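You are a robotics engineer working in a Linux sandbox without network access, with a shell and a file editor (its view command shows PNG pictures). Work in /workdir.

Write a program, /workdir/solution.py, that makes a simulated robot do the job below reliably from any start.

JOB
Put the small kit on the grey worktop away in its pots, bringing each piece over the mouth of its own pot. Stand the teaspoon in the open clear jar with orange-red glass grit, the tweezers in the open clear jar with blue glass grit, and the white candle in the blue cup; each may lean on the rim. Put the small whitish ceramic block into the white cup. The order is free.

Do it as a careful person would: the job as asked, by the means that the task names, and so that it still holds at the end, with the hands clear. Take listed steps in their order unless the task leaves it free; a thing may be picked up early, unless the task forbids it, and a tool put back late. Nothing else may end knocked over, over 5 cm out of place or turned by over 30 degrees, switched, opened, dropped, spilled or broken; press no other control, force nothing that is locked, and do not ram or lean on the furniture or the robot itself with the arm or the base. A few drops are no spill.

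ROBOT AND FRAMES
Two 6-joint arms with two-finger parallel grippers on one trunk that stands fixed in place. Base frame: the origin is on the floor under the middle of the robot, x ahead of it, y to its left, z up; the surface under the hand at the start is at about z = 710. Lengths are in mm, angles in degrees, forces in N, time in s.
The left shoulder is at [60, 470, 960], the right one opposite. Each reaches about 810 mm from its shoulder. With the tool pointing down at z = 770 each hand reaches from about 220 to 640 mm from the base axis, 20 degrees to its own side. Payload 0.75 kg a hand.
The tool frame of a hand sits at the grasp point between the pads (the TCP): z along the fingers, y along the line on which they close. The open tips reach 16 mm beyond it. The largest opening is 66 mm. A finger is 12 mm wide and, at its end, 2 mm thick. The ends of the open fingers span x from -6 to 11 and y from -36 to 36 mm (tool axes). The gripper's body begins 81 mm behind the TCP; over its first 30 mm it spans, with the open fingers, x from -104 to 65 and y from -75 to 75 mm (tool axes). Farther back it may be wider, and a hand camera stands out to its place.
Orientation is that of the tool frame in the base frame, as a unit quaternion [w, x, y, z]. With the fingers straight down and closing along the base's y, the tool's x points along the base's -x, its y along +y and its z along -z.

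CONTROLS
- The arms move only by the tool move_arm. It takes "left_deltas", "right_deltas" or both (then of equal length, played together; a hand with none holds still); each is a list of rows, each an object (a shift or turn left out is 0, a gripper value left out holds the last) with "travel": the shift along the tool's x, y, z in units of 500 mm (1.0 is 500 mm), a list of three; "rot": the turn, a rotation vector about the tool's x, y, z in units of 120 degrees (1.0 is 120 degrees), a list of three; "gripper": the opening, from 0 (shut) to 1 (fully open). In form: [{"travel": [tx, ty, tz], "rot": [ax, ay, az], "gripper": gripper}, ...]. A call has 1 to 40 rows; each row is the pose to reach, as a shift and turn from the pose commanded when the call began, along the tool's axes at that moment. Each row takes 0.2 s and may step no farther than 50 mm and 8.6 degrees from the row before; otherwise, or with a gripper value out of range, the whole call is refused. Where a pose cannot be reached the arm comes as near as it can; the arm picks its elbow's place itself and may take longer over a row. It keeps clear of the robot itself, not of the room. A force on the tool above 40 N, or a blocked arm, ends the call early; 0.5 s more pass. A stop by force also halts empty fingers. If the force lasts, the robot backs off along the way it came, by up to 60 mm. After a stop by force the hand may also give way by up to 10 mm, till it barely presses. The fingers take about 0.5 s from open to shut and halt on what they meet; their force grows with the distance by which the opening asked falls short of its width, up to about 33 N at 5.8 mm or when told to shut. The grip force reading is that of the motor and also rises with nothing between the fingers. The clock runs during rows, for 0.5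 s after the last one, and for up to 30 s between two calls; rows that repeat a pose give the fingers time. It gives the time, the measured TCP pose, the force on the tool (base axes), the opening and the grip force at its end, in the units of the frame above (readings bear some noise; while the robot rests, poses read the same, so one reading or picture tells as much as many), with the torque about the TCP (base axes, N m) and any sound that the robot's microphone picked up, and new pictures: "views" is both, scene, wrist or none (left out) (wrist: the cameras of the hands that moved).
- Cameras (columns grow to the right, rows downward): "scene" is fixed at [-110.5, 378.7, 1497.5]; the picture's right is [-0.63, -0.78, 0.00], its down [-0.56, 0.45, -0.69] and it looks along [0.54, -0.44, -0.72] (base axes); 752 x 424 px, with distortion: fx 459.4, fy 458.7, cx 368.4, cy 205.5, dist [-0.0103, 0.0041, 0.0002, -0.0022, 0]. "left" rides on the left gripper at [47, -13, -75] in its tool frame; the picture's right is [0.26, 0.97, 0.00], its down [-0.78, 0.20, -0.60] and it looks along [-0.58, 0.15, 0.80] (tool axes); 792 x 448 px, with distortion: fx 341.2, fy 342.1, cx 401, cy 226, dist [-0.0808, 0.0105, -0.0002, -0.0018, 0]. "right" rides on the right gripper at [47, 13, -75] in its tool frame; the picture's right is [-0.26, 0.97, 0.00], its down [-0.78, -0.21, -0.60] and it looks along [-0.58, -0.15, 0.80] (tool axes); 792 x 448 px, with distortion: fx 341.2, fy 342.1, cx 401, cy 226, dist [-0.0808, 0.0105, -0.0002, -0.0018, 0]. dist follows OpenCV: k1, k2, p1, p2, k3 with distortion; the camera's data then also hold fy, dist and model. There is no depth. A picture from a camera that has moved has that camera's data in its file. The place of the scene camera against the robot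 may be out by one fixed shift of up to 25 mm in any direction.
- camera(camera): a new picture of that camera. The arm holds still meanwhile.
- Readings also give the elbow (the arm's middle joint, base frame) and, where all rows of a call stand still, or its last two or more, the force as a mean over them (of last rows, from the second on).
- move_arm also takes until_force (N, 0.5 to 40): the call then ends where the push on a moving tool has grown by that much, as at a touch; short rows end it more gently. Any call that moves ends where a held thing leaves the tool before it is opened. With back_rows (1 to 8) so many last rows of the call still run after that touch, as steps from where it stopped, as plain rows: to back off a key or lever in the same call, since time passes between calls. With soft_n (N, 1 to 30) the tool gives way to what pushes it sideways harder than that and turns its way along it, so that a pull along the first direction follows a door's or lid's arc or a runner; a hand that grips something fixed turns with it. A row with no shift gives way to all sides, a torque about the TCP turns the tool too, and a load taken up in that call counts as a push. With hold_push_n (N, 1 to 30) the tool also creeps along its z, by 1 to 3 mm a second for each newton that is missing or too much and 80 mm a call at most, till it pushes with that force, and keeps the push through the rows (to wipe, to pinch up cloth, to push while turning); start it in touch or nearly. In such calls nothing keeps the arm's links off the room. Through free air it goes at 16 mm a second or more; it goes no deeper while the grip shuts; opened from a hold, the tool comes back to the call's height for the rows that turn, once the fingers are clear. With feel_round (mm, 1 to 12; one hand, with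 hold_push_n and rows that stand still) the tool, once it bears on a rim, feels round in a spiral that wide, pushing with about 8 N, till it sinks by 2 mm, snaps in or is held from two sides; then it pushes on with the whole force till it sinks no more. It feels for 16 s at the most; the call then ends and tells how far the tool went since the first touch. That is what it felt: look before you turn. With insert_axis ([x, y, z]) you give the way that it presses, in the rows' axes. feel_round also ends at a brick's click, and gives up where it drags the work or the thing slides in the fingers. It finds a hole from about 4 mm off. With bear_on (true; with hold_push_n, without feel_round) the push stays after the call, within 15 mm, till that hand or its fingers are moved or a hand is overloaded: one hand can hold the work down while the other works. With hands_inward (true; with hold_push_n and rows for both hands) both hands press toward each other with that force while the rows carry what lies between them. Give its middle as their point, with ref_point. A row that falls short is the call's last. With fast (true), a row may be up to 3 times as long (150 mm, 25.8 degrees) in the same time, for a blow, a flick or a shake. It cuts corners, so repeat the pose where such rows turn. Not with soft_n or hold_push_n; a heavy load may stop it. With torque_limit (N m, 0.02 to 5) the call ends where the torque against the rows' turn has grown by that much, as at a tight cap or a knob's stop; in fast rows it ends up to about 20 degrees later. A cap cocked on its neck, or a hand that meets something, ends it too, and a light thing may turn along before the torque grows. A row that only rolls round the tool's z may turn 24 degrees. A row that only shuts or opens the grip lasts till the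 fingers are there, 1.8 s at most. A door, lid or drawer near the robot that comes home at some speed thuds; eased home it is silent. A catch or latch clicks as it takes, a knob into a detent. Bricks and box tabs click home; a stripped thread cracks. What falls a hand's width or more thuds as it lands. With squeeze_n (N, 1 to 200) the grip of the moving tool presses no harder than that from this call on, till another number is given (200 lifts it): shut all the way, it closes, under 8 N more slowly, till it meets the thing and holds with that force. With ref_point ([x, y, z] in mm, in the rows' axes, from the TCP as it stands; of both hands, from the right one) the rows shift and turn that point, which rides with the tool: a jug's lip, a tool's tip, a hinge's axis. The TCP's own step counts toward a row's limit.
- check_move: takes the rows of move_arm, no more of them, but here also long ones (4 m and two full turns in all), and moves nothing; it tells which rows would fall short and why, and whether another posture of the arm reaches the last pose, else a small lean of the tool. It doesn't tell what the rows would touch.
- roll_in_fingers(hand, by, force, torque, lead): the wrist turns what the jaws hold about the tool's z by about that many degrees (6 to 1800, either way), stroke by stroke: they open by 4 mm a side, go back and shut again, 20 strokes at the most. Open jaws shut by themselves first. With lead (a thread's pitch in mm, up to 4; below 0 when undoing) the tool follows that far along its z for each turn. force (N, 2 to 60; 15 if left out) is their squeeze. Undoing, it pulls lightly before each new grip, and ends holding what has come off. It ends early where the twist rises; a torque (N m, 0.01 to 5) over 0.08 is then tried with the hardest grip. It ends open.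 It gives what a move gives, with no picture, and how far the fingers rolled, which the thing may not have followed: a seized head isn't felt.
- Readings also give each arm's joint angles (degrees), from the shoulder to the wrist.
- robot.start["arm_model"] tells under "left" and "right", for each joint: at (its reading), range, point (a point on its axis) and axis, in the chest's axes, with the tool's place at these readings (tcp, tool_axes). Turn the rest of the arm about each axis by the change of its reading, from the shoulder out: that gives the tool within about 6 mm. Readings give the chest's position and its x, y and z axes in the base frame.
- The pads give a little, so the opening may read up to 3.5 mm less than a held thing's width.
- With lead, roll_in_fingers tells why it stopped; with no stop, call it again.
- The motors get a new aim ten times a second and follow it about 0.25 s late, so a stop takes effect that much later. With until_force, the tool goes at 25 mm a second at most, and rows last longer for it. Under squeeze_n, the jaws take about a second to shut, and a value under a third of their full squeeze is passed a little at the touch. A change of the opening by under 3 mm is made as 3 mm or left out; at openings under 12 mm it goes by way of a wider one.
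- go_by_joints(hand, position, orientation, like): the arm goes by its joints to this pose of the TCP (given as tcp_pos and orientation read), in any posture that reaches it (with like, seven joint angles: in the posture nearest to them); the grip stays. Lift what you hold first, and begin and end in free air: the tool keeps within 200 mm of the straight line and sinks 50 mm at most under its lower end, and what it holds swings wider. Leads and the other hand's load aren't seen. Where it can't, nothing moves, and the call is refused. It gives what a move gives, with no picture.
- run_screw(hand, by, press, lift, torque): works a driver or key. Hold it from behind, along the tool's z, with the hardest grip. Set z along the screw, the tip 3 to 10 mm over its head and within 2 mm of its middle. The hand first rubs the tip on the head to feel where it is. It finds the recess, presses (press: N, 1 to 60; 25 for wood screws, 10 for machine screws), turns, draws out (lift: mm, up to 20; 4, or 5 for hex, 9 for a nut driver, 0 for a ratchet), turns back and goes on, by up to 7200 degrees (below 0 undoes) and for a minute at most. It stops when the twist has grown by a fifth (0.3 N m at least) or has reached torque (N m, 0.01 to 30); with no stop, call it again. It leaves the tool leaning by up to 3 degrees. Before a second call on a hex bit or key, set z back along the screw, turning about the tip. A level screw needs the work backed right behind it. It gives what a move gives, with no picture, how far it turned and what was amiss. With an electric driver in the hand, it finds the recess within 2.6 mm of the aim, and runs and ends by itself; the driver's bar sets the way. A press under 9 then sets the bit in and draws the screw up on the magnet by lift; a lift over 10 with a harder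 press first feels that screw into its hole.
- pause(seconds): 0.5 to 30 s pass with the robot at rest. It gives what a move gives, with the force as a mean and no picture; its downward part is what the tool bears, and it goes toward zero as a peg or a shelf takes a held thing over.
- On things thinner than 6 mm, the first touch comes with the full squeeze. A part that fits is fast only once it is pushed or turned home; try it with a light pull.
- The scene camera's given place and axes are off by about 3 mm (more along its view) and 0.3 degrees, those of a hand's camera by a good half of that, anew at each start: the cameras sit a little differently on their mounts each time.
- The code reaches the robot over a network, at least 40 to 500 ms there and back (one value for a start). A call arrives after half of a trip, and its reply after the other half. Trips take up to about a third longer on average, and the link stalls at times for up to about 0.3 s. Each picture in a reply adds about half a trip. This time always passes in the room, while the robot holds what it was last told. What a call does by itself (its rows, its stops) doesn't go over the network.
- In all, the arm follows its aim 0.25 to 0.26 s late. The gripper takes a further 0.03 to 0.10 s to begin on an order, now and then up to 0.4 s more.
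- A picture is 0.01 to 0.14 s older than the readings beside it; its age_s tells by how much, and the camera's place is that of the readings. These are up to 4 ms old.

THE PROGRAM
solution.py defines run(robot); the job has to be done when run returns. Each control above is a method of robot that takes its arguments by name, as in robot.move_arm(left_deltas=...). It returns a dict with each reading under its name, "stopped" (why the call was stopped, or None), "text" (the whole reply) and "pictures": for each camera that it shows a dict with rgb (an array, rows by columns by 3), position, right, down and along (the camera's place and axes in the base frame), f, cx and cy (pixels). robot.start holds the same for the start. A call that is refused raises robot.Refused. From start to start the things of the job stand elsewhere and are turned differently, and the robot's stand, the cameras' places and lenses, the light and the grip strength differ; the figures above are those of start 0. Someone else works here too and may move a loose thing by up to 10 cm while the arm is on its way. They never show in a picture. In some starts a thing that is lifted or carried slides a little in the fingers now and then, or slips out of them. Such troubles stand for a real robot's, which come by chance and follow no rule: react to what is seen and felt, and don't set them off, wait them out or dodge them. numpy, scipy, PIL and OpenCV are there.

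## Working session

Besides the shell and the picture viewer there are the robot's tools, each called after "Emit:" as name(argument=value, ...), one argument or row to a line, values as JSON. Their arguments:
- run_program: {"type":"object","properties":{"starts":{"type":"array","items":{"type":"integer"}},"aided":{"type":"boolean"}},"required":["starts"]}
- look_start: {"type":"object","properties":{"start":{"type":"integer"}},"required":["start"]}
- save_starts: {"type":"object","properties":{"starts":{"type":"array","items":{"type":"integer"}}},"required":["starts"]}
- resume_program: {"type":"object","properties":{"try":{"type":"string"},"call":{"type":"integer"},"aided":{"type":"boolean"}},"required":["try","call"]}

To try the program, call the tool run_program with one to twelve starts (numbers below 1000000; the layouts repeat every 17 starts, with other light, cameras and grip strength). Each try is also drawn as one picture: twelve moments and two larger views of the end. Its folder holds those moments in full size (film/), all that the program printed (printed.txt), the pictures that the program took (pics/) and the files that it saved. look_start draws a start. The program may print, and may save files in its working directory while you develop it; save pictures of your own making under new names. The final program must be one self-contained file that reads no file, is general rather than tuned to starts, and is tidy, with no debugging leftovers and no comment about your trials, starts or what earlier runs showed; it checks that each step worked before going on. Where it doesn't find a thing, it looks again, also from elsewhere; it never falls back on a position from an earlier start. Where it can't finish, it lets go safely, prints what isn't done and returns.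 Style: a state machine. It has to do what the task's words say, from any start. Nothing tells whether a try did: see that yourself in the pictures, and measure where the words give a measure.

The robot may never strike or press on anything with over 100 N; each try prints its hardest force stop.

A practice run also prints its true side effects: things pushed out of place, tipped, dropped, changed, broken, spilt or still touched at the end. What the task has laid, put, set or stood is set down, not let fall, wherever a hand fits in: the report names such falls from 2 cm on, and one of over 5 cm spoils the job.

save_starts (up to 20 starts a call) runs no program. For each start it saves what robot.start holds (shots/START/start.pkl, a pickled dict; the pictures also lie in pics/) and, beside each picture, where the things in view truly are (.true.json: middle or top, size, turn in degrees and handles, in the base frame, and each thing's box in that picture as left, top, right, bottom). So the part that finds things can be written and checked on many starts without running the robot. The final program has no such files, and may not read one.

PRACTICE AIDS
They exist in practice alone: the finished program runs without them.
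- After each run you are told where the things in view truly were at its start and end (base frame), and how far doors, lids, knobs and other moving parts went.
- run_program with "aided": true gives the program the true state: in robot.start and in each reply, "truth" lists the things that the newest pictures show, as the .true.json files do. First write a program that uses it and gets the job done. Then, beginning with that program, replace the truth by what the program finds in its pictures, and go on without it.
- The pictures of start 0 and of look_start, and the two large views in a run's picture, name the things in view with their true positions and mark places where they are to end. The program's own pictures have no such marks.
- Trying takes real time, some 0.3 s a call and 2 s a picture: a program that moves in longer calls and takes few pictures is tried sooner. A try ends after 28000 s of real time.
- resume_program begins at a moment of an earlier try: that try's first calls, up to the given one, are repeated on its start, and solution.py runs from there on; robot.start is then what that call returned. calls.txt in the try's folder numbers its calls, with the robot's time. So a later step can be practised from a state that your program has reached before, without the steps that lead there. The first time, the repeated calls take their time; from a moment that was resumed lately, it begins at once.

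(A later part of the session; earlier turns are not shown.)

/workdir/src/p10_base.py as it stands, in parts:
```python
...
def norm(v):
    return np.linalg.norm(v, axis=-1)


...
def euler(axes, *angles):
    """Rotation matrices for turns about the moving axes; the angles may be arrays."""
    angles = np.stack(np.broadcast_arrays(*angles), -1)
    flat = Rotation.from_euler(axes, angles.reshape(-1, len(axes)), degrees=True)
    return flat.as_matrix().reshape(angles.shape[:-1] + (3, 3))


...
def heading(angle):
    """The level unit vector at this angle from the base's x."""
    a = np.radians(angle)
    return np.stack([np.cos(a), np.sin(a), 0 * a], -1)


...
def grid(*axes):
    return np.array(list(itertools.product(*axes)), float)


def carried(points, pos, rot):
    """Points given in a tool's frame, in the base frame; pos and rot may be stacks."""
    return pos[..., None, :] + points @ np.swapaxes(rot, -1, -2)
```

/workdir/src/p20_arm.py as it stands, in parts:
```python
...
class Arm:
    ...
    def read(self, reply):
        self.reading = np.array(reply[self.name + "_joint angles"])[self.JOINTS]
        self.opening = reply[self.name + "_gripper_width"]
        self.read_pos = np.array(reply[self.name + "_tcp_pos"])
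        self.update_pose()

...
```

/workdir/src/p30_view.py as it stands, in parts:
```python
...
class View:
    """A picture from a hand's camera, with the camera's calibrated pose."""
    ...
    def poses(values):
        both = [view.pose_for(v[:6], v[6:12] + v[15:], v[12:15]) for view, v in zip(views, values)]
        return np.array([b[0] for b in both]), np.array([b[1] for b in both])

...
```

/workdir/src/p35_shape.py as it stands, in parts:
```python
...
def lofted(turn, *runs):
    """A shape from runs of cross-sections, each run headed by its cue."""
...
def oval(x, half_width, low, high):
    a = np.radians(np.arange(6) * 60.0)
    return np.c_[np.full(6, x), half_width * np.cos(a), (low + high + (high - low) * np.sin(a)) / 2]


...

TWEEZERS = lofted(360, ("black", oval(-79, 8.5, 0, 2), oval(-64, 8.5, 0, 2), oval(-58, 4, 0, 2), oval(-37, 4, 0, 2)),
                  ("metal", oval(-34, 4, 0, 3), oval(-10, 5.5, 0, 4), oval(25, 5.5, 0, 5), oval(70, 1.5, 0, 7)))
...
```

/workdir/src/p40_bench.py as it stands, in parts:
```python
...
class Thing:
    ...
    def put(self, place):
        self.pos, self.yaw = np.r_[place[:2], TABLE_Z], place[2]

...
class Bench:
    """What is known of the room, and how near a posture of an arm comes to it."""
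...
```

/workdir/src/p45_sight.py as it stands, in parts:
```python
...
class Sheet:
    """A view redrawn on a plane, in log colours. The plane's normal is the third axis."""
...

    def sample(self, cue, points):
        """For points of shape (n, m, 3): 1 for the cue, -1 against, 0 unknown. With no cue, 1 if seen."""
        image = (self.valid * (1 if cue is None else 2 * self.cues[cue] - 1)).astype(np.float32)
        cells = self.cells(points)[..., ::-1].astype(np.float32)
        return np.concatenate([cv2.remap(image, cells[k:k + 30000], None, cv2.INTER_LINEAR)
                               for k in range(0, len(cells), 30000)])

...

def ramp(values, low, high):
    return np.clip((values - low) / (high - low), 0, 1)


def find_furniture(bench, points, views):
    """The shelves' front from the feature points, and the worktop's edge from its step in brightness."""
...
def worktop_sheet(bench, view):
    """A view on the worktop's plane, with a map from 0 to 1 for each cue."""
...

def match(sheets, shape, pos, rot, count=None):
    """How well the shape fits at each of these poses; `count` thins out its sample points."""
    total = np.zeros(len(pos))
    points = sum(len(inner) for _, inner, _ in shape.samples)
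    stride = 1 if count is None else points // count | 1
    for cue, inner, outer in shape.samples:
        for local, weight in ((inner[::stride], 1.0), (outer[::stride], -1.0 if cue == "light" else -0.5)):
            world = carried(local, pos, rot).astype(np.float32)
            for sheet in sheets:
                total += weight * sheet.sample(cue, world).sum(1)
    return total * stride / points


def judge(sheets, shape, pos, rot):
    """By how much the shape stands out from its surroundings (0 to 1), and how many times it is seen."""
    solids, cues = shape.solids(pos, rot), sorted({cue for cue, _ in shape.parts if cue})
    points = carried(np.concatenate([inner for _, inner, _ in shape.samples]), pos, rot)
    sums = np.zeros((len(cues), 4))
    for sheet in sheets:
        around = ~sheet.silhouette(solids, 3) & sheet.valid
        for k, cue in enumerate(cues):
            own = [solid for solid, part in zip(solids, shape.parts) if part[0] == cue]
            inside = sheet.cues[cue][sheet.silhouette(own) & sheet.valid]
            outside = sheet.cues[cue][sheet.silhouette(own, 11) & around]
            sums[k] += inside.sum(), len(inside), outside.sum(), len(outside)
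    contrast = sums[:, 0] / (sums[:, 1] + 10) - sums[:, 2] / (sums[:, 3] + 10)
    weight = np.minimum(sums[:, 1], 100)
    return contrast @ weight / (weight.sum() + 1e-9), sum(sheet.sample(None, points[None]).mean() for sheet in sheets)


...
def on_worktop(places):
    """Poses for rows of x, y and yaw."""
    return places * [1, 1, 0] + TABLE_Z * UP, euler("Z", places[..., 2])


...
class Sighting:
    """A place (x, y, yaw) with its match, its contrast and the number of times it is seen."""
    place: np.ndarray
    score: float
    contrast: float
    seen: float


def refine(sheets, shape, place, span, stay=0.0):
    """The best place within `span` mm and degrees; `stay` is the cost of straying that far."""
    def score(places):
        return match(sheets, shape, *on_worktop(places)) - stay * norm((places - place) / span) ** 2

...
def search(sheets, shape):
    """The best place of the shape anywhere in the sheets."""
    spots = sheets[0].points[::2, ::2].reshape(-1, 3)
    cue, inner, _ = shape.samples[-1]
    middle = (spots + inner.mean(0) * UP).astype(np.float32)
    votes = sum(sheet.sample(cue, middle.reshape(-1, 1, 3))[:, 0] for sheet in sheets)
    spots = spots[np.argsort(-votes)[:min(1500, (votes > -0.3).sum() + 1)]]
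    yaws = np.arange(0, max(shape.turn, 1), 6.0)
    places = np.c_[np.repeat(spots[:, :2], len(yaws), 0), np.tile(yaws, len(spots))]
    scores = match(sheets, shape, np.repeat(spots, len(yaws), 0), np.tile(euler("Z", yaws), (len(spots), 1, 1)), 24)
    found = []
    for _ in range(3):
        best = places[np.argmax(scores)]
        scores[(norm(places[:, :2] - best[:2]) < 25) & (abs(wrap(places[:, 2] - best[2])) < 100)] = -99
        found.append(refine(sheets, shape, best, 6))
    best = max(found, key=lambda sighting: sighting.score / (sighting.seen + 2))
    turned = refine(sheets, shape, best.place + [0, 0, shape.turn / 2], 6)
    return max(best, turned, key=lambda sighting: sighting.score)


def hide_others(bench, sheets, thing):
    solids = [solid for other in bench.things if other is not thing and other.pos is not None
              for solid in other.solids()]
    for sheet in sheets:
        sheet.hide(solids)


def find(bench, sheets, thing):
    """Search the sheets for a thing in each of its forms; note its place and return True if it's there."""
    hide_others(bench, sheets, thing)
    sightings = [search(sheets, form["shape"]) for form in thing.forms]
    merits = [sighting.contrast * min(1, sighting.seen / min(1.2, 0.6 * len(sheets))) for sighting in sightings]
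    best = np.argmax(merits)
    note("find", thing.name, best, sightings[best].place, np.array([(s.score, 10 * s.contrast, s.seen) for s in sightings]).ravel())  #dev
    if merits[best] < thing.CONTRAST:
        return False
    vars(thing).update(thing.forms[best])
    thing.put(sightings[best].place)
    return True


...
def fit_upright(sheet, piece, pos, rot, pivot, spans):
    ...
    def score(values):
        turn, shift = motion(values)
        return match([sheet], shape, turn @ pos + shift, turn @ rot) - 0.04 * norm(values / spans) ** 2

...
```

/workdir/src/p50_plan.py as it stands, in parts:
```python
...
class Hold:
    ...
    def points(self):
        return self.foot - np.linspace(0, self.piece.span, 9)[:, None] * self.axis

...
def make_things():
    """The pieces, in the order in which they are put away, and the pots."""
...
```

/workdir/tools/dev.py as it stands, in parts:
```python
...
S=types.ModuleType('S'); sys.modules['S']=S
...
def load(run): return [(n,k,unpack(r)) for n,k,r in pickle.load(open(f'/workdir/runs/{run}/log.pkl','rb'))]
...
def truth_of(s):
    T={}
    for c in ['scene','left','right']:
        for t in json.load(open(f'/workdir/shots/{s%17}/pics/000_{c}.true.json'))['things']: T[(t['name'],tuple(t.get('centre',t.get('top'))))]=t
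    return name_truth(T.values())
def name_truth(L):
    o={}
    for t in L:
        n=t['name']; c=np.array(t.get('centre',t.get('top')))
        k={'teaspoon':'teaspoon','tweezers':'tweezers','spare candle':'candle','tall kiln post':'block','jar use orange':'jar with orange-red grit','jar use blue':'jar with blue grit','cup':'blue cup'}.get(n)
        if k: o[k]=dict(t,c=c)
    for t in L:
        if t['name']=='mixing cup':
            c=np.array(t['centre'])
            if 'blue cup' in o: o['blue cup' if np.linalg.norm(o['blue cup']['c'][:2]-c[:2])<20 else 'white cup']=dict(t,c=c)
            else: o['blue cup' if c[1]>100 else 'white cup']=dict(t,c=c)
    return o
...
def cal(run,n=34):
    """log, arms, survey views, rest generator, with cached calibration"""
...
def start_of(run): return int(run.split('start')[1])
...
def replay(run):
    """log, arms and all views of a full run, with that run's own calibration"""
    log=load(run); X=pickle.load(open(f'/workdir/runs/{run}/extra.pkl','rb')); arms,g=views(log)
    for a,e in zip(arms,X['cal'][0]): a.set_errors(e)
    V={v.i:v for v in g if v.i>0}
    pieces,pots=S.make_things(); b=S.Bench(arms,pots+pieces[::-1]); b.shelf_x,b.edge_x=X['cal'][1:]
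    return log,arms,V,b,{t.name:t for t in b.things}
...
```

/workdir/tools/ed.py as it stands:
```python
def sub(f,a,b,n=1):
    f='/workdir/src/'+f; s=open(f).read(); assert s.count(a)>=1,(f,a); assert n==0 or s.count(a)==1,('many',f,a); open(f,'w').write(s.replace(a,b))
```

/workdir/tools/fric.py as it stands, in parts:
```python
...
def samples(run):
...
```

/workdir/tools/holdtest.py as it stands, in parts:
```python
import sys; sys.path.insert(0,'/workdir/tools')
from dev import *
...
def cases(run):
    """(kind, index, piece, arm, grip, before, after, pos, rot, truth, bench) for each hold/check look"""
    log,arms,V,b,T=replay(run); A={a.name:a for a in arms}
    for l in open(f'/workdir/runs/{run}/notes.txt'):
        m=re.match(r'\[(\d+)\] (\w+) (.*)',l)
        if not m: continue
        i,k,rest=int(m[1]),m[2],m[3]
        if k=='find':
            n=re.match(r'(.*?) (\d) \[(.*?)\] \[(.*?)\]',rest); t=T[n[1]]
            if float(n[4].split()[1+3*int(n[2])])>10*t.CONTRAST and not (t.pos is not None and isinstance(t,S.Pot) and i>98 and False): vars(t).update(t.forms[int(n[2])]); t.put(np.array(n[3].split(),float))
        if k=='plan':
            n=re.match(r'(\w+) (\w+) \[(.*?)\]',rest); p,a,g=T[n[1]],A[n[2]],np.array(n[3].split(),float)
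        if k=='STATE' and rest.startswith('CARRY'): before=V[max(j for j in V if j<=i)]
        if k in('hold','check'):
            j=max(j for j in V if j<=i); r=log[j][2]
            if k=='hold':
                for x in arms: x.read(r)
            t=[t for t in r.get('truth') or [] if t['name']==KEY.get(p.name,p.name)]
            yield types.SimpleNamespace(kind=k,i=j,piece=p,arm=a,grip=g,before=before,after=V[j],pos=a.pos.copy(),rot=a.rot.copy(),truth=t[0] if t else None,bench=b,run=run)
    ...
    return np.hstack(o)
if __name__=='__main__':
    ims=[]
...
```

View /workdir/view/a.png

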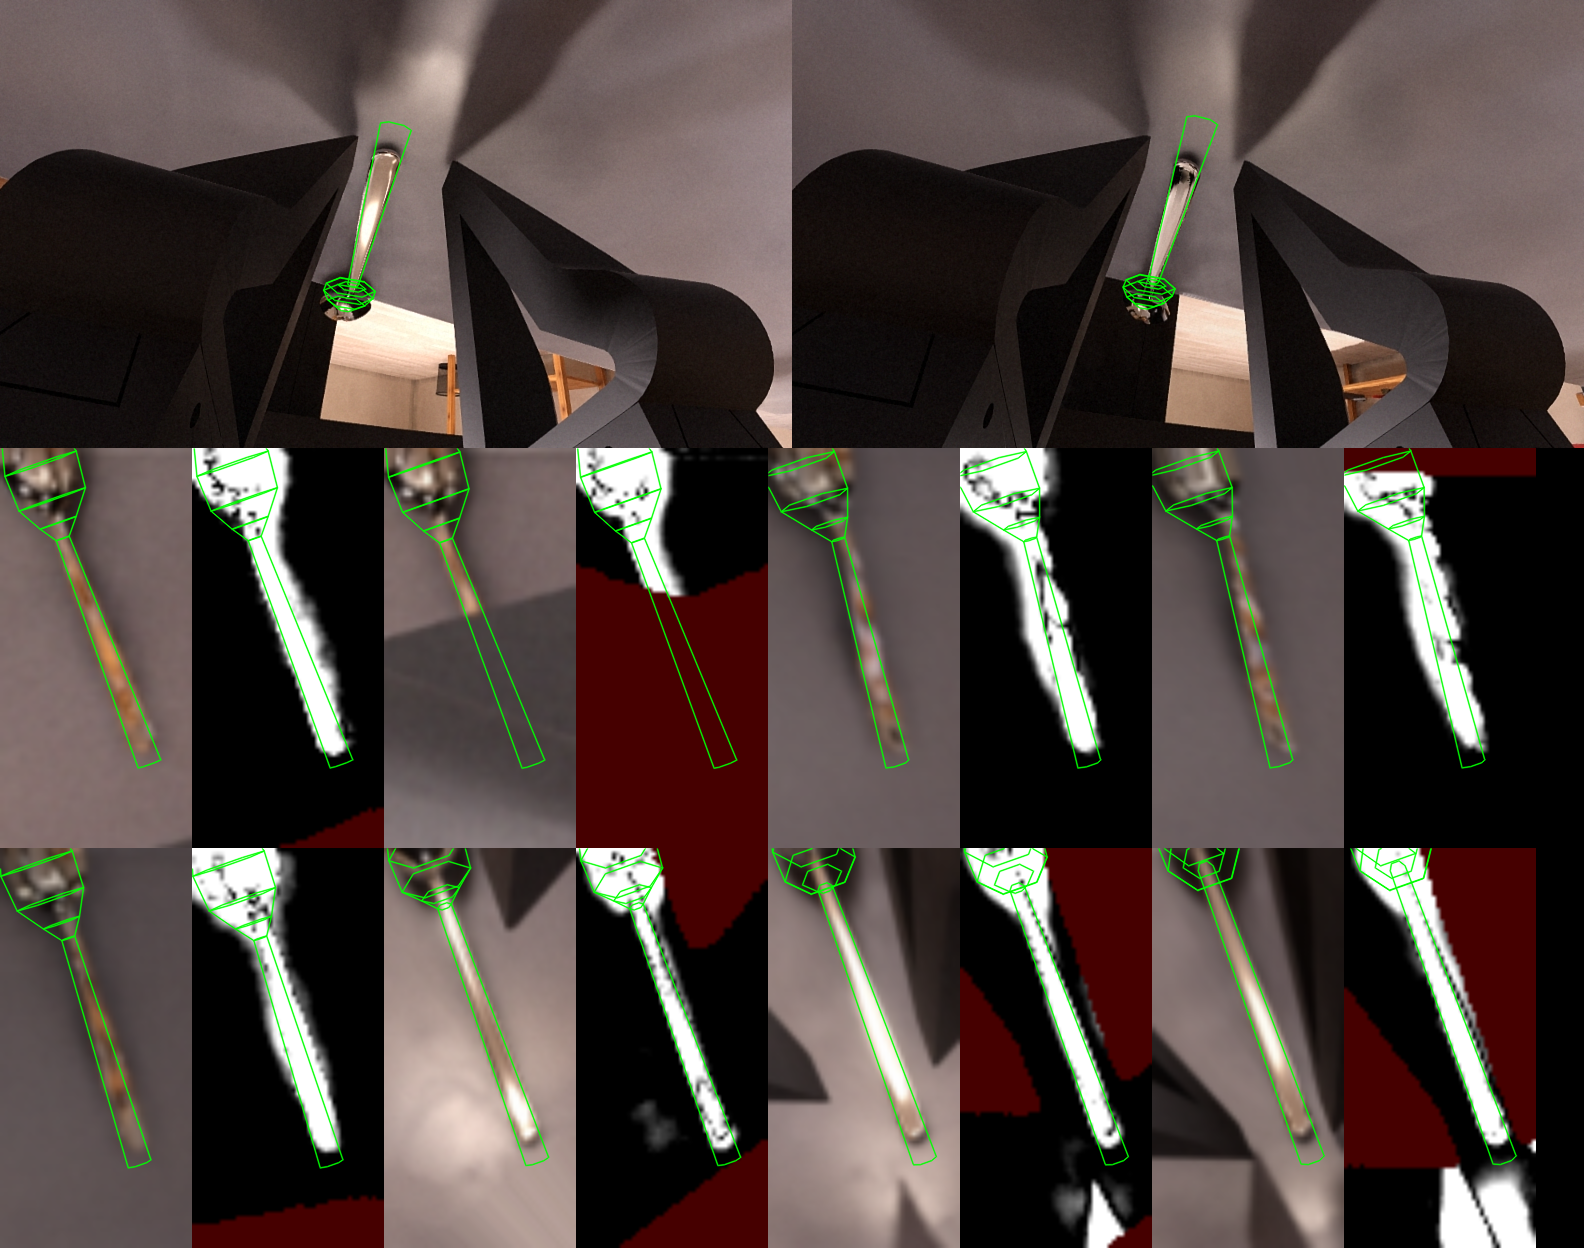

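```bash
cd /workdir && cp -r src /tmp/src_bak2 && cat > /tmp/e1.py <<'E'
import sys; sys.path.insert(0,'/workdir/tools')
from ed import sub
sub('p45_sight.py','''    def sample(self, cue, points):
        """For points of shape (n, m, 3): 1 for the cue, -1 against, 0 unknown. With no cue, 1 if seen."""
        image = (self.valid * (1 if cue is None else 2 * self.cues[cue] - 1)).astype(np.float32)
''','''    def sample(self, values, points):
        """A map's values where points of shape (n, m, 3) are seen; 0 where they are hidden."""
        image = (self.valid * values).astype(np.float32)
''')
sub('p45_sight.py','''def match(sheets, shape, pos, rot, count=None):
    """How well the shape fits at each of these poses; `count` thins out its sample points."""''','''def match(sheets, shape, pos, rot, par=0.0, count=None):
    """How well the shape fits at each of these poses.

    A sample point scores from -1 to 1 less `par`, and nothing if hidden. `count` thins them out.
    """''')
sub('p45_sight.py','''total += weight * sheet.sample(cue, world).sum(1)''','''total += sheet.sample(weight * (2 * sheet.cues[cue] - 1) - abs(weight) * par, world).sum(1)''')
sub('p45_sight.py','sheet.sample(None, points[None])','sheet.sample(1, points[None])')
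sub('p45_sight.py','sheet.sample(cue, middle.reshape(-1, 1, 3))','sheet.sample(2 * sheet.cues[cue] - 1, middle.reshape(-1, 1, 3))')
sub('p45_sight.py','(len(spots), 1, 1)), 24)','(len(spots), 1, 1)), 0, 24)')
sub('p45_sight.py','match(sheets, shape, *on_worktop(places)) - stay','match(sheets, shape, *on_worktop(places), PAR) - stay')
sub('p45_sight.py','''def ramp(values''','''PAR = 0.0


def ramp(values''')
E
python /tmp/e1.py; cat > tools/mkdata.py <<'E'
"""cache sheets of sweeps and approach looks with truth -> /tmp/data/<run>.pkl"""
import sys,re,os; sys.path.insert(0,'/workdir/tools')
from dev import *
os.makedirs('/tmp/data',exist_ok=True)
def truth(vs):
    L={}
    for v in vs:
        for t in v.truth or []:
            if 'stock' in t['name'] or 'lid' in t['name']: continue
            c=t.get('centre',t.get('top')); L[(t['name'],c[1]>0 if t['name']=='mixing cup' else 0)]=t
    T=name_truth(L.values())
    return {k:np.r_[t['c'][:2],t['yaw']+(90 if k=='candle' and abs(t['yaw']+90)<1 else 0),t['c'][2],t.get('tilt',0)] for k,t in T.items()}
def slim(v):
    w=types.SimpleNamespace(**{k:getattr(v,k) for k in('rgb','free','pos','rot','focal','centre','dist','i')}); return w.__dict__
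for run in sys.argv[1:]:
    out=[]
    if run.startswith('008'):
        log,arms,V,pts,g=cal(run); b=S.Bench(arms,[]); W=[v for v in V if v.opening<5]; S.find_furniture(b,pts,W)
        T=truth(V) or {k:np.r_[t['c'][:2],t['yaw']+(90 if k=='candle' else 0),t['c'][2],0] for k,t in truth_of(start_of(run)).items()}
        out.append(dict(kind='sweep',i=98,views=[slim(v) for v in W],T=T))
    else:
        log,arms,V,b,_=replay(run); last=0
        for l in open(f'/workdir/runs/{run}/notes.txt'):
            m=re.match(r'\[(\d+)\] (\w+) (.*)',l)
            if not m: continue
            i,k,rest=int(m[1]),m[2],m[3]
            if k=='STATE' and rest.startswith('SEARCH'): last=i
            if k=='find' and rest.startswith('jar with orange'):
                W=[v for j,v in V.items() if last<j<=i and v.opening<5]
                if len(W)>6 and i<400: out.append(dict(kind='sweep',i=i,views=[slim(v) for v in W],T=truth(W)))
            if k=='plan': name=rest.split()[0]
            if k=='at': out.append(dict(kind='at',i=i,h=float(rest.split()[0]),name=name,views=[slim(V[i])],T=truth([V[i]])))
            if k=='STATE' and rest.startswith('CARRY') or k=='hold':
                j=max(j for j in V if j<=i); out.append(dict(kind='watch',i=j,name=name,views=[slim(V[j])],T=truth([V[j]])))
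    pickle.dump((b.shelf_x,b.edge_x,out),open(f'/tmp/data/{run}.pkl','wb')); print(run,len(out))
E
cat >> tools/dev.py <<'E'
def data(run):
    sx,ex,out=pickle.load(open(f'/tmp/data/{run}.pkl','rb')); pieces,pots=S.make_things(); b=S.Bench([],pots+pieces[::-1]); b.shelf_x,b.edge_x=sx,ex
    for o in out:
        vs=[]
        for d in o['views']: v=S.View.__new__(S.View); vars(v).update(d); vs.append(v)
        o['views']=vs
    return b,{t.name:t for t in b.things},out
def dataruns(): return sorted(f[:-4] for f in os.listdir('/tmp/data'))
E
export OMP_NUM_THREADS=1; (python tools/mkdata.py 008_start2 008_start9 008_start11 008_start14 008_start15 008_start16 008_start24 & python tools/mkdata.py 009_start0 009_start1 010_start0 010_start1 011_start3 011_start4 011_start5; wait)
```

```text
008_start2 1
008_start9 1
008_start11 1
008_start14 1
008_start15 1
008_start16 1
008_start24 1
009_start0 27
009_start1 4
010_start0 22
010_start1 26
011_start3 68
011_start4 62
011_start5 53
```

```bash
cd /workdir && cat > tools/posetest.py <<'E'
import sys; sys.path.insert(0,'/workdir/tools')
from dev import *
def collect():
    C=[]
    for run in dataruns():
        b,T,out=data(run); common=None
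        for o in out:
            if o['kind']=='watch' or (run=='011_start3' and o['i']>390): continue
            sh=[S.worktop_sheet(b,v) for v in o['views']]
            for s in sh: s.cues={k:v.astype(np.float16) for k,v in s.cues.items()}; del s.points, s.colour
            if common is None:
                E=[]
                for n,t in T.items():
                    if n in o['T']: t.put(o['T'][n][:3])
                for n,t in T.items():
                    if isinstance(t,S.Pot) and n in o['T'] or n=='block':
                        S.hide_others(b,sh,t); E.append(S.refine(sh,t.shape,o['T'][n][:3],9).place[:2]-o['T'][n][:2])
                common=np.r_[np.median(E,0),0]
            for n in (['teaspoon','tweezers','candle'] if o['kind']=='sweep' else [o['name']]):
                if n in o['T'] and o['T'][n][3]<722 and n!='block':
                    S.hide_others(b,sh,T[n]); import copy
                    C.append((run,o['i'],o['kind'],n,[copy.copy(s) for s in sh],o['T'][n][:3]+common))
    return C
def test(C,shapes,stay=0.12,verbose=False):
    R={}
    rng=np.random.default_rng(0)
    for run,i,kind,n,sh,true in C:
        shape=shapes[n]; ax=S.heading(true[2]); start=true+ax*rng.choice([-4,4])+rng.normal(size=3)
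        s=S.refine(sh,shape,start,6 if kind=='sweep' else 9,0 if kind=='sweep' else stay); d=s.place-true
        e=[d[:2]@ax[:2],np.cross(ax[:2],d[:2]),d[2],s.contrast,0]
        if kind=='sweep': e[4]=(s.score-S.refine(sh,shape,s.place+[0,0,180],6).score)/s.seen*100
        if s.contrast>.5: R.setdefault((n,kind),[]).append(e)
        if verbose and (abs(e[0])>verbose or kind=='sweep' and e[4]<1): print(run,i,kind,n,np.array(e))
    for k,e in sorted(R.items()):
        e=np.array(e); print(k,len(e),'along mean %.1f sd %.1f max %.1f | side sd %.1f max %.1f | yaw sd %.1f | contrast min %.2f | dir min %.1f med %.1f'%(e[:,0].mean(),e[:,0].std(),abs(e[:,0]).max(),e[:,1].std(),abs(e[:,1]).max(),e[:,2].std(),e[:,3].min(),e[:,4].min(),np.median(e[:,4])))
def get():
    import os
    if not os.path.exists('/tmp/pose.pkl'): pickle.dump([(a,b,c,d,[vars(s) for s in sh],t) for a,b,c,d,sh,t in collect()],open('/tmp/pose.pkl','wb'))
    C=[]
    for a,b,c,d,sh,t in pickle.load(open('/tmp/pose.pkl','rb')):
        L=[]
        for v in sh:
            s=S.Sheet.__new__(S.Sheet); vars(s).update(v); s.cues={k:v['cues'][k].astype(np.float32) for k in ({'candle':['pale'],'teaspoon':['metal'],'tweezers':['metal','black']}[d])}; L.append(s)
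        C.append((a,b,c,d,L,t))
    return C
if __name__=='__main__':
    C=get(); sh=dict(teaspoon=S.SPOON,tweezers=S.TWEEZERS,candle=S.CANDLE)
    for par in map(float,sys.argv[1:]):
        S.PAR=par; print('par',par); test(C,sh)
E
time python tools/posetest.py 0 0.6 2>&1 | grep -v Deprec | tail -20; free -g | head -2
```

```text
  e=[d[:2]@ax[:2],np.cross(ax[:2],d[:2]),d[2],s.contrast,0]
par 0.0
('candle', 'at') 12 along mean 2.4 sd 3.0 max 7.5 | side sd 1.2 max 2.4 | yaw sd 0.4 | contrast min 0.82 | dir min 0.0 med 0.0
('candle', 'sweep') 31 along mean -0.7 sd 2.1 max 4.6 | side sd 0.9 max 2.0 | yaw sd 0.4 | contrast min 0.92 | dir min -1.7 med 1.9
('teaspoon', 'at') 27 along mean -0.1 sd 4.3 max 10.9 | side sd 1.6 max 4.3 | yaw sd 1.6 | contrast min 0.51 | dir min 0.0 med 0.0
('teaspoon', 'sweep') 27 along mean 1.3 sd 1.3 max 4.5 | side sd 0.8 max 2.0 | yaw sd 0.9 | contrast min 0.76 | dir min 13.8 med 24.9
('tweezers', 'at') 41 along mean 1.0 sd 2.6 max 8.1 | side sd 1.3 max 3.6 | yaw sd 0.8 | contrast min 0.56 | dir min 0.0 med 0.0
('tweezers', 'sweep') 22 along mean 1.1 sd 0.8 max 2.6 | side sd 1.2 max 2.2 | yaw sd 0.4 | contrast min 0.79 | dir min 29.8 med 51.7
par 0.6
('candle', 'at') 12 along mean 0.1 sd 2.8 max 4.6 | side sd 1.2 max 2.3 | yaw sd 0.4 | contrast min 0.85 | dir min 0.0 med 0.0
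('candle', 'sweep') 31 along mean -1.1 sd 2.1 max 4.6 | side sd 0.9 max 2.0 | yaw sd 0.3 | contrast min 0.92 | dir min 2.1 med 3.5
('teaspoon', 'at') 26 along mean 1.2 sd 3.3 max 8.0 | side sd 1.3 max 2.5 | yaw sd 1.3 | contrast min 0.53 | dir min 0.0 med 0.0
('teaspoon', 'sweep') 27 along mean 1.7 sd 0.6 max 2.5 | side sd 0.8 max 1.9 | yaw sd 1.0 | contrast min 0.76 | dir min 16.4 med 24.3
('tweezers', 'at') 42 along mean 0.4 sd 2.5 max 7.0 | side sd 1.3 max 3.6 | yaw sd 0.9 | contrast min 0.55 | dir min 0.0 med 0.0
('tweezers', 'sweep') 22 along mean 1.2 sd 0.9 max 3.3 | side sd 1.3 max 2.3 | yaw sd 0.4 | contrast min 0.79 | dir min 16.1 med 49.1
               total        used        free      shared  buff/cache   available
Mem:               3           0           2           0           0           3
real	2m48.278s
user	2m44.229s
sys	0m4.142s
```

```bash
cd /workdir && cat > /tmp/e2.py <<'E'
import sys; sys.path.insert(0,'/workdir/tools')
from ed import sub
s=open('/workdir/src/p35_shape.py').read()
i=s.index('TWEEZERS = ')
s=s[:i]+'''def rod(*runs):
    """A long shape from runs of ovals, with extra samples that pin down its ends."""
    shape = lofted(360, *[(cue, *[oval(*cut) for cut in cuts]) for cue, *cuts in runs])
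    for (cue, *cuts), end, outward in ((runs[0], 0, -1), (runs[-1], -1, 1)):
        xs, half_widths, lows, highs = np.array(cuts, float).T
        back, side = grid(np.arange(1.0, 12.0, 1.5), (-0.7, 0, 0.7)).T
        x = xs[end] - outward * back
        level = np.interp(x, xs, (lows + highs) / 2)
        inner = np.c_[x, side * np.interp(x, xs, half_widths), level]
        beyond = np.c_[xs[end] + outward * back, side * half_widths[end], level]
        beside = np.c_[x, np.sign(side) * (np.interp(x, xs, half_widths) + 3), level][side != 0]
        shape.samples.insert(0, (cue, inner, np.r_[beyond, beside]))
    return shape


TWEEZERS = rod(("black", (-79, 8.5, 0, 2), (-64, 8.5, 0, 2), (-58, 4, 0, 2), (-37, 4, 0, 2)),
               ("metal", (-34, 4, 0, 3), (-10, 5.5, 0, 4), (25, 5.5, 0, 5), (70, 1.5, 0, 7)))
SPOON = rod(("metal", (-69, 4, 0, 3), (21, 2.5, 11, 13), (27, 7, 8, 13), (36, 13, 2, 12), (50, 14, 0, 11),
             (61, 11, 3, 10), (69, 4, 7, 9)))
CANDLE = rod(("pale", (-69, 2, 7, 11), (-59, 9, 0, 18), (67, 9, 0, 18)))


'''
open('/workdir/src/p35_shape.py','w').write(s)
E
python /tmp/e2.py; sed -i 's/np.cross(ax\[:2\],d\[:2\])/ax[0]*d[1]-ax[1]*d[0]/' tools/posetest.py; export OMP_NUM_THREADS=1; time python tools/posetest.py 0.6 0.75
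```

```text
par 0.6
('candle', 'at') 12 along mean 1.2 sd 3.4 max 5.4 | side sd 1.2 max 2.4 | yaw sd 0.3 | contrast min 0.81 | dir min 0.0 med 0.0
('candle', 'sweep') 31 along mean -0.1 sd 2.0 max 4.5 | side sd 0.9 max 2.0 | yaw sd 0.4 | contrast min 0.91 | dir min 5.2 med 7.8
('teaspoon', 'at') 27 along mean 1.6 sd 2.7 max 8.4 | side sd 1.3 max 3.0 | yaw sd 1.4 | contrast min 0.53 | dir min 0.0 med 0.0
('teaspoon', 'sweep') 27 along mean 1.8 sd 0.7 max 2.8 | side sd 0.9 max 2.6 | yaw sd 0.9 | contrast min 0.75 | dir min 24.3 med 31.5
('tweezers', 'at') 42 along mean 0.8 sd 2.6 max 8.1 | side sd 1.2 max 3.2 | yaw sd 1.0 | contrast min 0.55 | dir min 0.0 med 0.0
('tweezers', 'sweep') 22 along mean 1.3 sd 0.9 max 3.2 | side sd 1.3 max 2.2 | yaw sd 0.6 | contrast min 0.79 | dir min 27.1 med 56.6
par 0.75
('candle', 'at') 12 along mean 1.1 sd 3.3 max 5.4 | side sd 1.2 max 2.4 | yaw sd 0.3 | contrast min 0.81 | dir min 0.0 med 0.0
('candle', 'sweep') 31 along mean -0.2 sd 2.0 max 4.4 | side sd 0.9 max 2.0 | yaw sd 0.4 | contrast min 0.91 | dir min 5.7 med 8.2
('teaspoon', 'at') 25 along mean 1.9 sd 2.6 max 8.5 | side sd 1.3 max 2.4 | yaw sd 1.7 | contrast min 0.50 | dir min 0.0 med 0.0
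('teaspoon', 'sweep') 27 along mean 1.8 sd 0.7 max 2.9 | side sd 0.9 max 2.5 | yaw sd 0.9 | contrast min 0.75 | dir min 23.7 med 31.7
('tweezers', 'at') 41 along mean 0.7 sd 2.6 max 8.1 | side sd 1.2 max 3.1 | yaw sd 0.9 | contrast min 0.54 | dir min 0.0 med 0.0
('tweezers', 'sweep') 22 along mean 1.3 sd 0.9 max 3.2 | side sd 1.3 max 2.2 | yaw sd 0.6 | contrast min 0.79 | dir min 24.6 med 56.1
real	2m36.515s
user	1m56.644s
sys	0m39.586s
```

```bash
cd /workdir && cat > /tmp/e3.py <<'E'
import sys; sys.path.insert(0,'/workdir/tools')
from ed import sub
sub('p45_sight.py','''PAR = 0.0


''','')
sub('p45_sight.py','''def match(sheets, shape, pos, rot, par=0.0, count=None):
    """How well the shape fits at each of these poses.

    A sample point scores from -1 to 1 less `par`, and nothing if hidden. `count` thins them out.
    """''','''def match(sheets, shape, pos, rot, pars, count=None):
    """How well the shape fits at each of these poses; `count` thins out its sample points.

    A point scores nothing if hidden, else from -1 to 1 less the par of inner or of outer points.
    """''')
sub('p45_sight.py','''        for local, weight in ((inner[::stride], 1.0), (outer[::stride], -1.0 if cue == "light" else -0.5)):
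            world = carried(local, pos, rot).astype(np.float32)
            for sheet in sheets:
                total += sheet.sample(weight * (2 * sheet.cues[cue] - 1) - abs(weight) * par, world).sum(1)
''','''        weights, offsets = ((1, -1), (0, 0)) if cue == "light" else ((1, -0.5), pars)
        for local, weight, par in zip((inner, outer), weights, offsets):
            world = carried(local[::stride], pos, rot).astype(np.float32)
            for sheet in sheets:
                total += sheet.sample(weight * (2 * sheet.cues[cue] - 1) - abs(weight) * par, world).sum(1)
''')
sub('p45_sight.py','*on_worktop(places), PAR)','*on_worktop(places), (0.6, 0.6))')
sub('p45_sight.py','''    scores = match(sheets, shape, np.repeat(spots, len(yaws), 0), np.tile(euler("Z", yaws), (len(spots), 1, 1)), 0, 24)
''','''    rots = np.tile(euler("Z", yaws), (len(spots), 1, 1))
    scores = match(sheets, shape, np.repeat(spots, len(yaws), 0), rots, (0, 1), 30)
''')
sub('p45_sight.py','''    """A place (x, y, yaw) with its match, its contrast and the number of times it is seen."""
    place: np.ndarray
    score: float
    contrast: float
    seen: float
''','''    """A place (x, y, yaw) with its match, its contrast and the number of times it is seen."""
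    place: np.ndarray
    score: float
    contrast: float
    seen: float

    def merit(self, views):
        return self.contrast * min(1, self.seen / min(1.2, 0.6 * views))
''')
sub('p45_sight.py','key=lambda sighting: sighting.score / (sighting.seen + 2))','key=lambda sighting: sighting.merit(len(sheets)))')
sub('p45_sight.py','[sighting.contrast * min(1, sighting.seen / min(1.2, 0.6 * len(sheets))) for sighting in sightings]','[sighting.merit(len(sheets)) for sighting in sightings]')
sub('p45_sight.py','turn @ pos + shift, turn @ rot) - 0.04','turn @ pos + shift, turn @ rot, (0.2, 0.6)) - 0.04')
E
python /tmp/e3.py; cat > tools/movetest.py <<'E'
import sys; sys.path.insert(0,'/workdir/tools')
from dev import *
rng=np.random.default_rng(0); R=[]
for run in sys.argv[2:]:
    b,T,out=data(run); common=None; known={}
    for o in out:
        if run=='011_start3' and o['i']>390: continue
        known.update(o['T'])
        for n,t in T.items():
            t.pos=None
            if n in known and (isinstance(t,S.Pot) or known[n][3]<740 and known[n][4] in(0,90)): t.put(known[n][:3]+(0 if common is None else common))
        if common is None:
            sh=[S.worktop_sheet(b,v) for v in o['views']]; E=[]
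            for n,t in T.items():
                if isinstance(t,S.Pot) and t.pos is not None: S.hide_others(b,sh,t); E.append(S.refine(sh,t.shape,known[n][:3],9).place[:2]-known[n][:2])
            common=np.r_[np.median(E,0),0]
        if o['kind']=='sweep': continue
        sh=S.worktop_sheet(b,o['views'][0]); p=T[o['name']]
        L=[p.pot] if o['kind']=='watch' else [p]+([t for t in T.values() if isinstance(t,S.Pot)] if o['h']==90 else [])
        for t in L:
            if t.pos is None: continue
            true=np.r_[t.pos[:2],t.yaw]; S.hide_others(b,[sh],t)
            for d in (0,15,25,40,70):
                pl=true+d*S.heading(rng.random()*360)
                if isinstance(t,S.Piece) and d and rng.random()<.5: pl=true+d*S.heading(t.yaw+rng.choice([0,180])+rng.normal()*5)
                s=S.refine([sh],t.shape,pl,9,0.04)
                R.append((run,o['i'],o['kind'],t.name,d,np.linalg.norm(s.place[:2]-pl[:2]),s.contrast,s.seen))
                if d==0 and s.seen<.1: break
pickle.dump(R,open(sys.argv[1],'wb'))
E
export OMP_NUM_THREADS=1; (python tools/movetest.py /tmp/m1.pkl 009_start0 010_start0 010_start1 011_start3 & python tools/movetest.py /tmp/m2.pkl 009_start1 011_start4 011_start5; wait); cat > /tmp/m.py <<'E'
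import pickle,numpy as np
np.set_printoptions(precision=2,suppress=True,linewidth=200)
R=pickle.load(open('/tmp/m1.pkl','rb'))+pickle.load(open('/tmp/m2.pkl','rb'))
for grp,f in (('pots watch',lambda r:r[2]=='watch'),('pots at',lambda r:r[2]=='at' and ('cup' in r[3] or 'jar' in r[3])),('rods',lambda r:r[3] in('teaspoon','tweezers','candle')),('block',lambda r:r[3]=='block')):
    print(grp)
    for d in (0,15,25,40,70):
        a=np.array([r[5:] for r in R if f(r) and r[4]==d and r[7]>(.3 if grp=='rods' else .6)])
        q=[0,5,25,50,75,95,100]
        print(' ',d,len(a),'shift',np.percentile(a[:,0],q).round(0),'contrast',np.percentile(a[:,1],q))
print([r for r in R if r[4]==0 and r[7]>.3 and (r[5]>7 or r[6]<.45)].__repr__().replace('np.float64','').replace('np.float32','')[:3000])
E
python /tmp/m.py | sed -E 's/([0-9]\.[0-9]{2})[0-9]+/\1/g'
```

```text
pots watch
  0 106 shift [ 0.  1.  2.  5.  8. 13. 14.] contrast [0.25 0.45 0.66 0.75 0.82 0.93 0.97]
  15 106 shift [ 1.  3. 10. 13. 15. 16. 19.] contrast [0.19 0.27 0.53 0.69 0.79 0.93 0.97]
  25 106 shift [ 1.  3.  7. 10. 13. 17. 20.] contrast [0.07 0.15 0.24 0.38 0.47 0.77 0.88]
  40 102 shift [ 1.  5.  8. 10. 11. 14. 17.] contrast [-0.29 -0.25  0.02  0.12  0.22  0.35  0.6 ]
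  70 86 shift [ 0.  1.  5.  9. 12. 15. 17.] contrast [-0.39 -0.16 -0.07 -0.02  0.02  0.23  0.33]
pots at
  0 14 shift [0. 0. 1. 1. 3. 7. 9.] contrast [0.45 0.55 0.81 0.96 0.96 0.97 0.97]
  15 14 shift [ 1.  8. 13. 14. 15. 16. 16.] contrast [0.36 0.51 0.83 0.94 0.96 0.97 0.97]
  25 13 shift [ 4.  5.  8.  9. 11. 16. 19.] contrast [-0.04  0.01  0.22  0.34  0.51  0.7   0.83]
  40 17 shift [ 4.  5.  9. 10. 12. 14. 15.] contrast [-0.1  -0.02  0.06  0.11  0.16  0.45  0.65]
  70 7 shift [ 0.  0.  2. 10. 17. 17. 17.] contrast [-0.14 -0.12 -0.03 -0.    0.    0.02  0.03]
rods
  0 76 shift [ 1.  1.  2.  3.  5.  9. 16.] contrast [0.02 0.57 0.74 0.79 0.88 0.94 0.98]
  15 77 shift [ 1.  2.  7. 11. 14. 16. 17.] contrast [0.02 0.39 0.68 0.78 0.86 0.91 0.97]
  25 58 shift [ 1.  2.  6. 11. 15. 18. 18.] contrast [-0.06 -0.01  0.45  0.61  0.7   0.82  0.85]
  40 50 shift [ 0.  1.  4.  7. 10. 15. 16.] contrast [-0.07 -0.03  0.03  0.36  0.49  0.8   0.82]
  70 40 shift [ 1.  2.  4.  7.  9. 14. 14.] contrast [-0.02 -0.    0.    0.08  0.42  0.78  0.85]
block
  0 17 shift [ 1.  2.  2.  3.  4.  7. 13.] contrast [0.38 0.53 0.77 0.83 0.89 0.92 0.94]
  15 15 shift [ 5.  9. 12. 13. 15. 17. 18.] contrast [0.2  0.3  0.51 0.83 0.88 0.92 0.93]
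  25 13 shift [ 8. 11. 13. 16. 17. 19. 20.] contrast [0.14 0.17 0.29 0.42 0.5  0.7  0.91]
  40 1 shift [11. 11. 11. 11. 11. 11. 11.] contrast [0. 0. 0. 0. 0. 0. 0.]
  70 4 shift [ 2.  3.  8. 11. 13. 15. 16.] contrast [-0.02  0.04  0.26  0.41  0.51  0.61  0.64]
[('009_start0', 300, 'at', 'tweezers', 0, (2.68), (0.30), (0.34)), ('010_start0', 217, 'at', 'jar with orange-red grit', 0, (2.19), (0.44), (0.57)), ('010_start1', 103, 'at', 'jar with blue grit', 0, (9.02), (0.67), (0.45)), ('010_start1', 103, 'at', 'blue cup', 0, (0.67), (0.28), (0.52)), ('010_start1', 142, 'at', 'blue cup', 0, (1.11), (0.28), (0.50)), ('010_start1', 179, 'at', 'teaspoon', 0, (9.00), (0.62), (0.85)), ('011_start3', 104, 'at', 'jar with orange-red grit', 0, (8.51), (0.96), (0.76)), ('011_start3', 104, 'at', 'blue cup', 0, (4.52), (0.34), (0.45)), ('011_start3', 299, 'watch', 'white cup', 0, (7.30), (0.62), (0.98)), ('011_start3', 301, 'watch', 'white cup', 0, (7.55), (0.69), (0.98)), ('011_start3', 304, 'watch', 'white cup', 0, (10.76), (0.80), (0.91)), ('011_start3', 310, 'watch', 'white cup', 0, (7.55), (0.64), (0.98)), ('011_start3', 313, 'watch', 'white cup', 0, (7.37), (0.68), (0.98)), ('011_start3', 319, 'watch', 'white cup', 0, (7.21), (0.74), (0.96)), ('011_start3', 321, 'watch', 'white cup', 0, (11.23), (0.85), (0.69)), ('009_start1', 102, 'at', 'tweezers', 0, (9.19), (0.78), (0.52)), ('009_start1', 104, 'at', 'tweezers', 0, (7.48), (0.76), (0.43)), ('009_start1', 106, 'at', 'tweezers', 0, (8.28), (0.72), (0.41)), ('011_start4', 145, 'at', 'teaspoon', 0, (7.91), (0.64), (0.94)), ('011_start4', 229, 'watch', 'white cup', 0, (8.46), (0.78), (1.0)), ('011_start4', 242, 'watch', 'white cup', 0, (7.51), (0.76), (1.0)), ('011_start4', 244, 'watch', 'white cup', 0, (7.31), (0.76), (1.0)), ('011_start4',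 253, 'watch', 'white cup', 0, (10.93), (0.84), (1.0)), ('011_start4', 255, 'watch', 'white cup', 0, (10.71), (0.83), (1.0)), ('011_start4', 263, 'watch', 'white cup', 0, (7.05), (0.72), (1.0)), ('011_start4', 265, 'watch', 'white cup', 0, (11.40), (0.82), (1.0)), ('011_start4', 274, 'watch', 'white cup', 0, (7.14), (0.75), (1.0)), ('011_start4', 276, 'watch', 'white cup', 0, (7.26), (0.75), (1.0)), ('011_start4', 285, 'watch', 'white cup', 0, (7.62), (0.74), (1.0)), ('011_start4', 287, 'watch', 'white cup', 0, (11.80), (0.84), (1.0)
```

```bash
cd /workdir && cat > /tmp/scan.py <<'E'
import sys; sys.path.insert(0,'/workdir/tools')
from posetest import *
C=[c for c in get() if c[2]=='at']; SH=dict(teaspoon=S.SPOON,tweezers=S.TWEEZERS,candle=S.CANDLE)
rng=np.random.default_rng(0); R={}
for run,i,kind,n,sh,true in C:
    shape=SH[n]; ax=S.heading(true[2]); sd=S.heading(true[2]+90)
    g=S.grid(np.arange(-100,101,4),np.arange(-6,7,3))
    for d in (0,-20,20,-40,40,-70,70):
        pl=true+ax*d+rng.normal(size=3)*[1.5,1.5,.7]
        s=S.refine(sh,shape,pl,9,.12)
        if s.seen<.12: continue
        P=s.place+g[:,:1]*ax+g[:,1:]*sd; m=S.match(sh,shape,*S.on_worktop(P),(.3,.6)); here=S.match(sh,shape,*S.on_worktop(s.place[None]),(.3,.6))[0]
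        far=abs(g[:,0])>10
        R.setdefault((n,abs(d)),[]).append((m[far].max()-here,s.contrast,np.linalg.norm((s.place-pl)[:2])))
        if d==0 and m[far].max()-here>-0.02: print(run,i,n,round(m[far].max()-here,2),round(s.contrast,2),round(s.seen,2),g[far][m[far].argmax()])
np.set_printoptions(precision=2)
for k,a in sorted(R.items()):
    a=np.array(a); print(k,len(a),np.percentile(a[:,0],[0,10,25,50,75,90,100]),'flag',[round(np.mean((a[:,0]>t)|(a[:,1]<.25)|(a[:,2]>9)),2) for t in (0,.03,.06,.1)])
E
export OMP_NUM_THREADS=1; time python /tmp/scan.py | sed 's/np.float64//g'
```

```text
009_start0 300 tweezers 0.04 0.22 0.37 [-20.   3.]
009_start0 342 tweezers -0.01 0.56 0.41 [-28.  -6.]
009_start0 344 tweezers 0.07 0.26 0.34 [40.  0.]
011_start3 190 teaspoon -0.01 0.6 0.58 [32.  0.]
011_start3 237 teaspoon -0.01 0.63 0.6 [60. -3.]
011_start4 141 teaspoon 0.04 0.7 0.42 [-56.   3.]
011_start4 353 candle 0.05 0.91 0.7 [12.  0.]
011_start4 355 candle 0.08 0.88 0.78 [12.  0.]
011_start4 419 candle 0.09 0.12 0.32 [100.  -3.]
011_start4 421 candle 0.5 0.04 0.6 [92. -6.]
011_start4 423 candle 0.35 -0.01 0.67 [96.  6.]
011_start5 105 tweezers -0.01 0.79 0.73 [12.  0.]
011_start5 368 candle 0.06 0.95 0.73 [12.  0.]
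011_start5 370 candle -0.0 0.86 0.87 [12.  0.]
('candle', 0) 15 [-0.13 -0.12 -0.1  -0.03  0.07  0.24  0.5 ] flag [(0.4), (0.4), (0.27), (0.2)]
('candle', 20) 30 [-0.13 -0.05  0.09  0.13  0.19  0.31  0.52] flag [(0.83), (0.8), (0.8), (0.7)]
('candle', 40) 30 [0.1  0.11 0.15 0.2  0.25 0.39 0.4 ] flag [(1.0), (1.0), (1.0), (0.93)]
('candle', 70) 27 [0.1  0.17 0.19 0.22 0.31 0.4  0.63] flag [(1.0), (1.0), (1.0), (0.96)]
('teaspoon', 0) 27 [-0.29 -0.22 -0.18 -0.14 -0.08 -0.03  0.04] flag [(0.04), (0.04), (0.0), (0.0)]
('teaspoon', 20) 54 [-0.19 -0.06 -0.    0.08  0.13  0.17  0.3 ] flag [(0.85), (0.72), (0.65), (0.56)]
('teaspoon', 40) 53 [-0.06  0.    0.04  0.1   0.17  0.27  0.32] flag [(0.92), (0.83), (0.7), (0.53)]
('teaspoon', 70) 48 [-0.03  0.01  0.05  0.15  0.24  0.29  0.53] flag [(0.9), (0.85), (0.79), (0.67)]
('tweezers', 0) 44 [-0.42 -0.33 -0.3  -0.24 -0.1  -0.02  0.07] flag [(0.05), (0.05), (0.05), (0.02)]
('tweezers', 20) 88 [-0.11 -0.02  0.02  0.12  0.25  0.35  0.48] flag [(0.86), (0.8), (0.7), (0.66)]
('tweezers', 40) 85 [-0.03  0.01  0.08  0.26  0.42  0.61  0.86] flag [(0.93), (0.87), (0.84), (0.74)]
('tweezers', 70) 68 [-0.01  0.04  0.14  0.24  0.49  0.72  1.12] flag [(0.96), (0.91), (0.87), (0.85)]
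real	0m31.822s
user	0m28.893s
sys	0m2.610s
```

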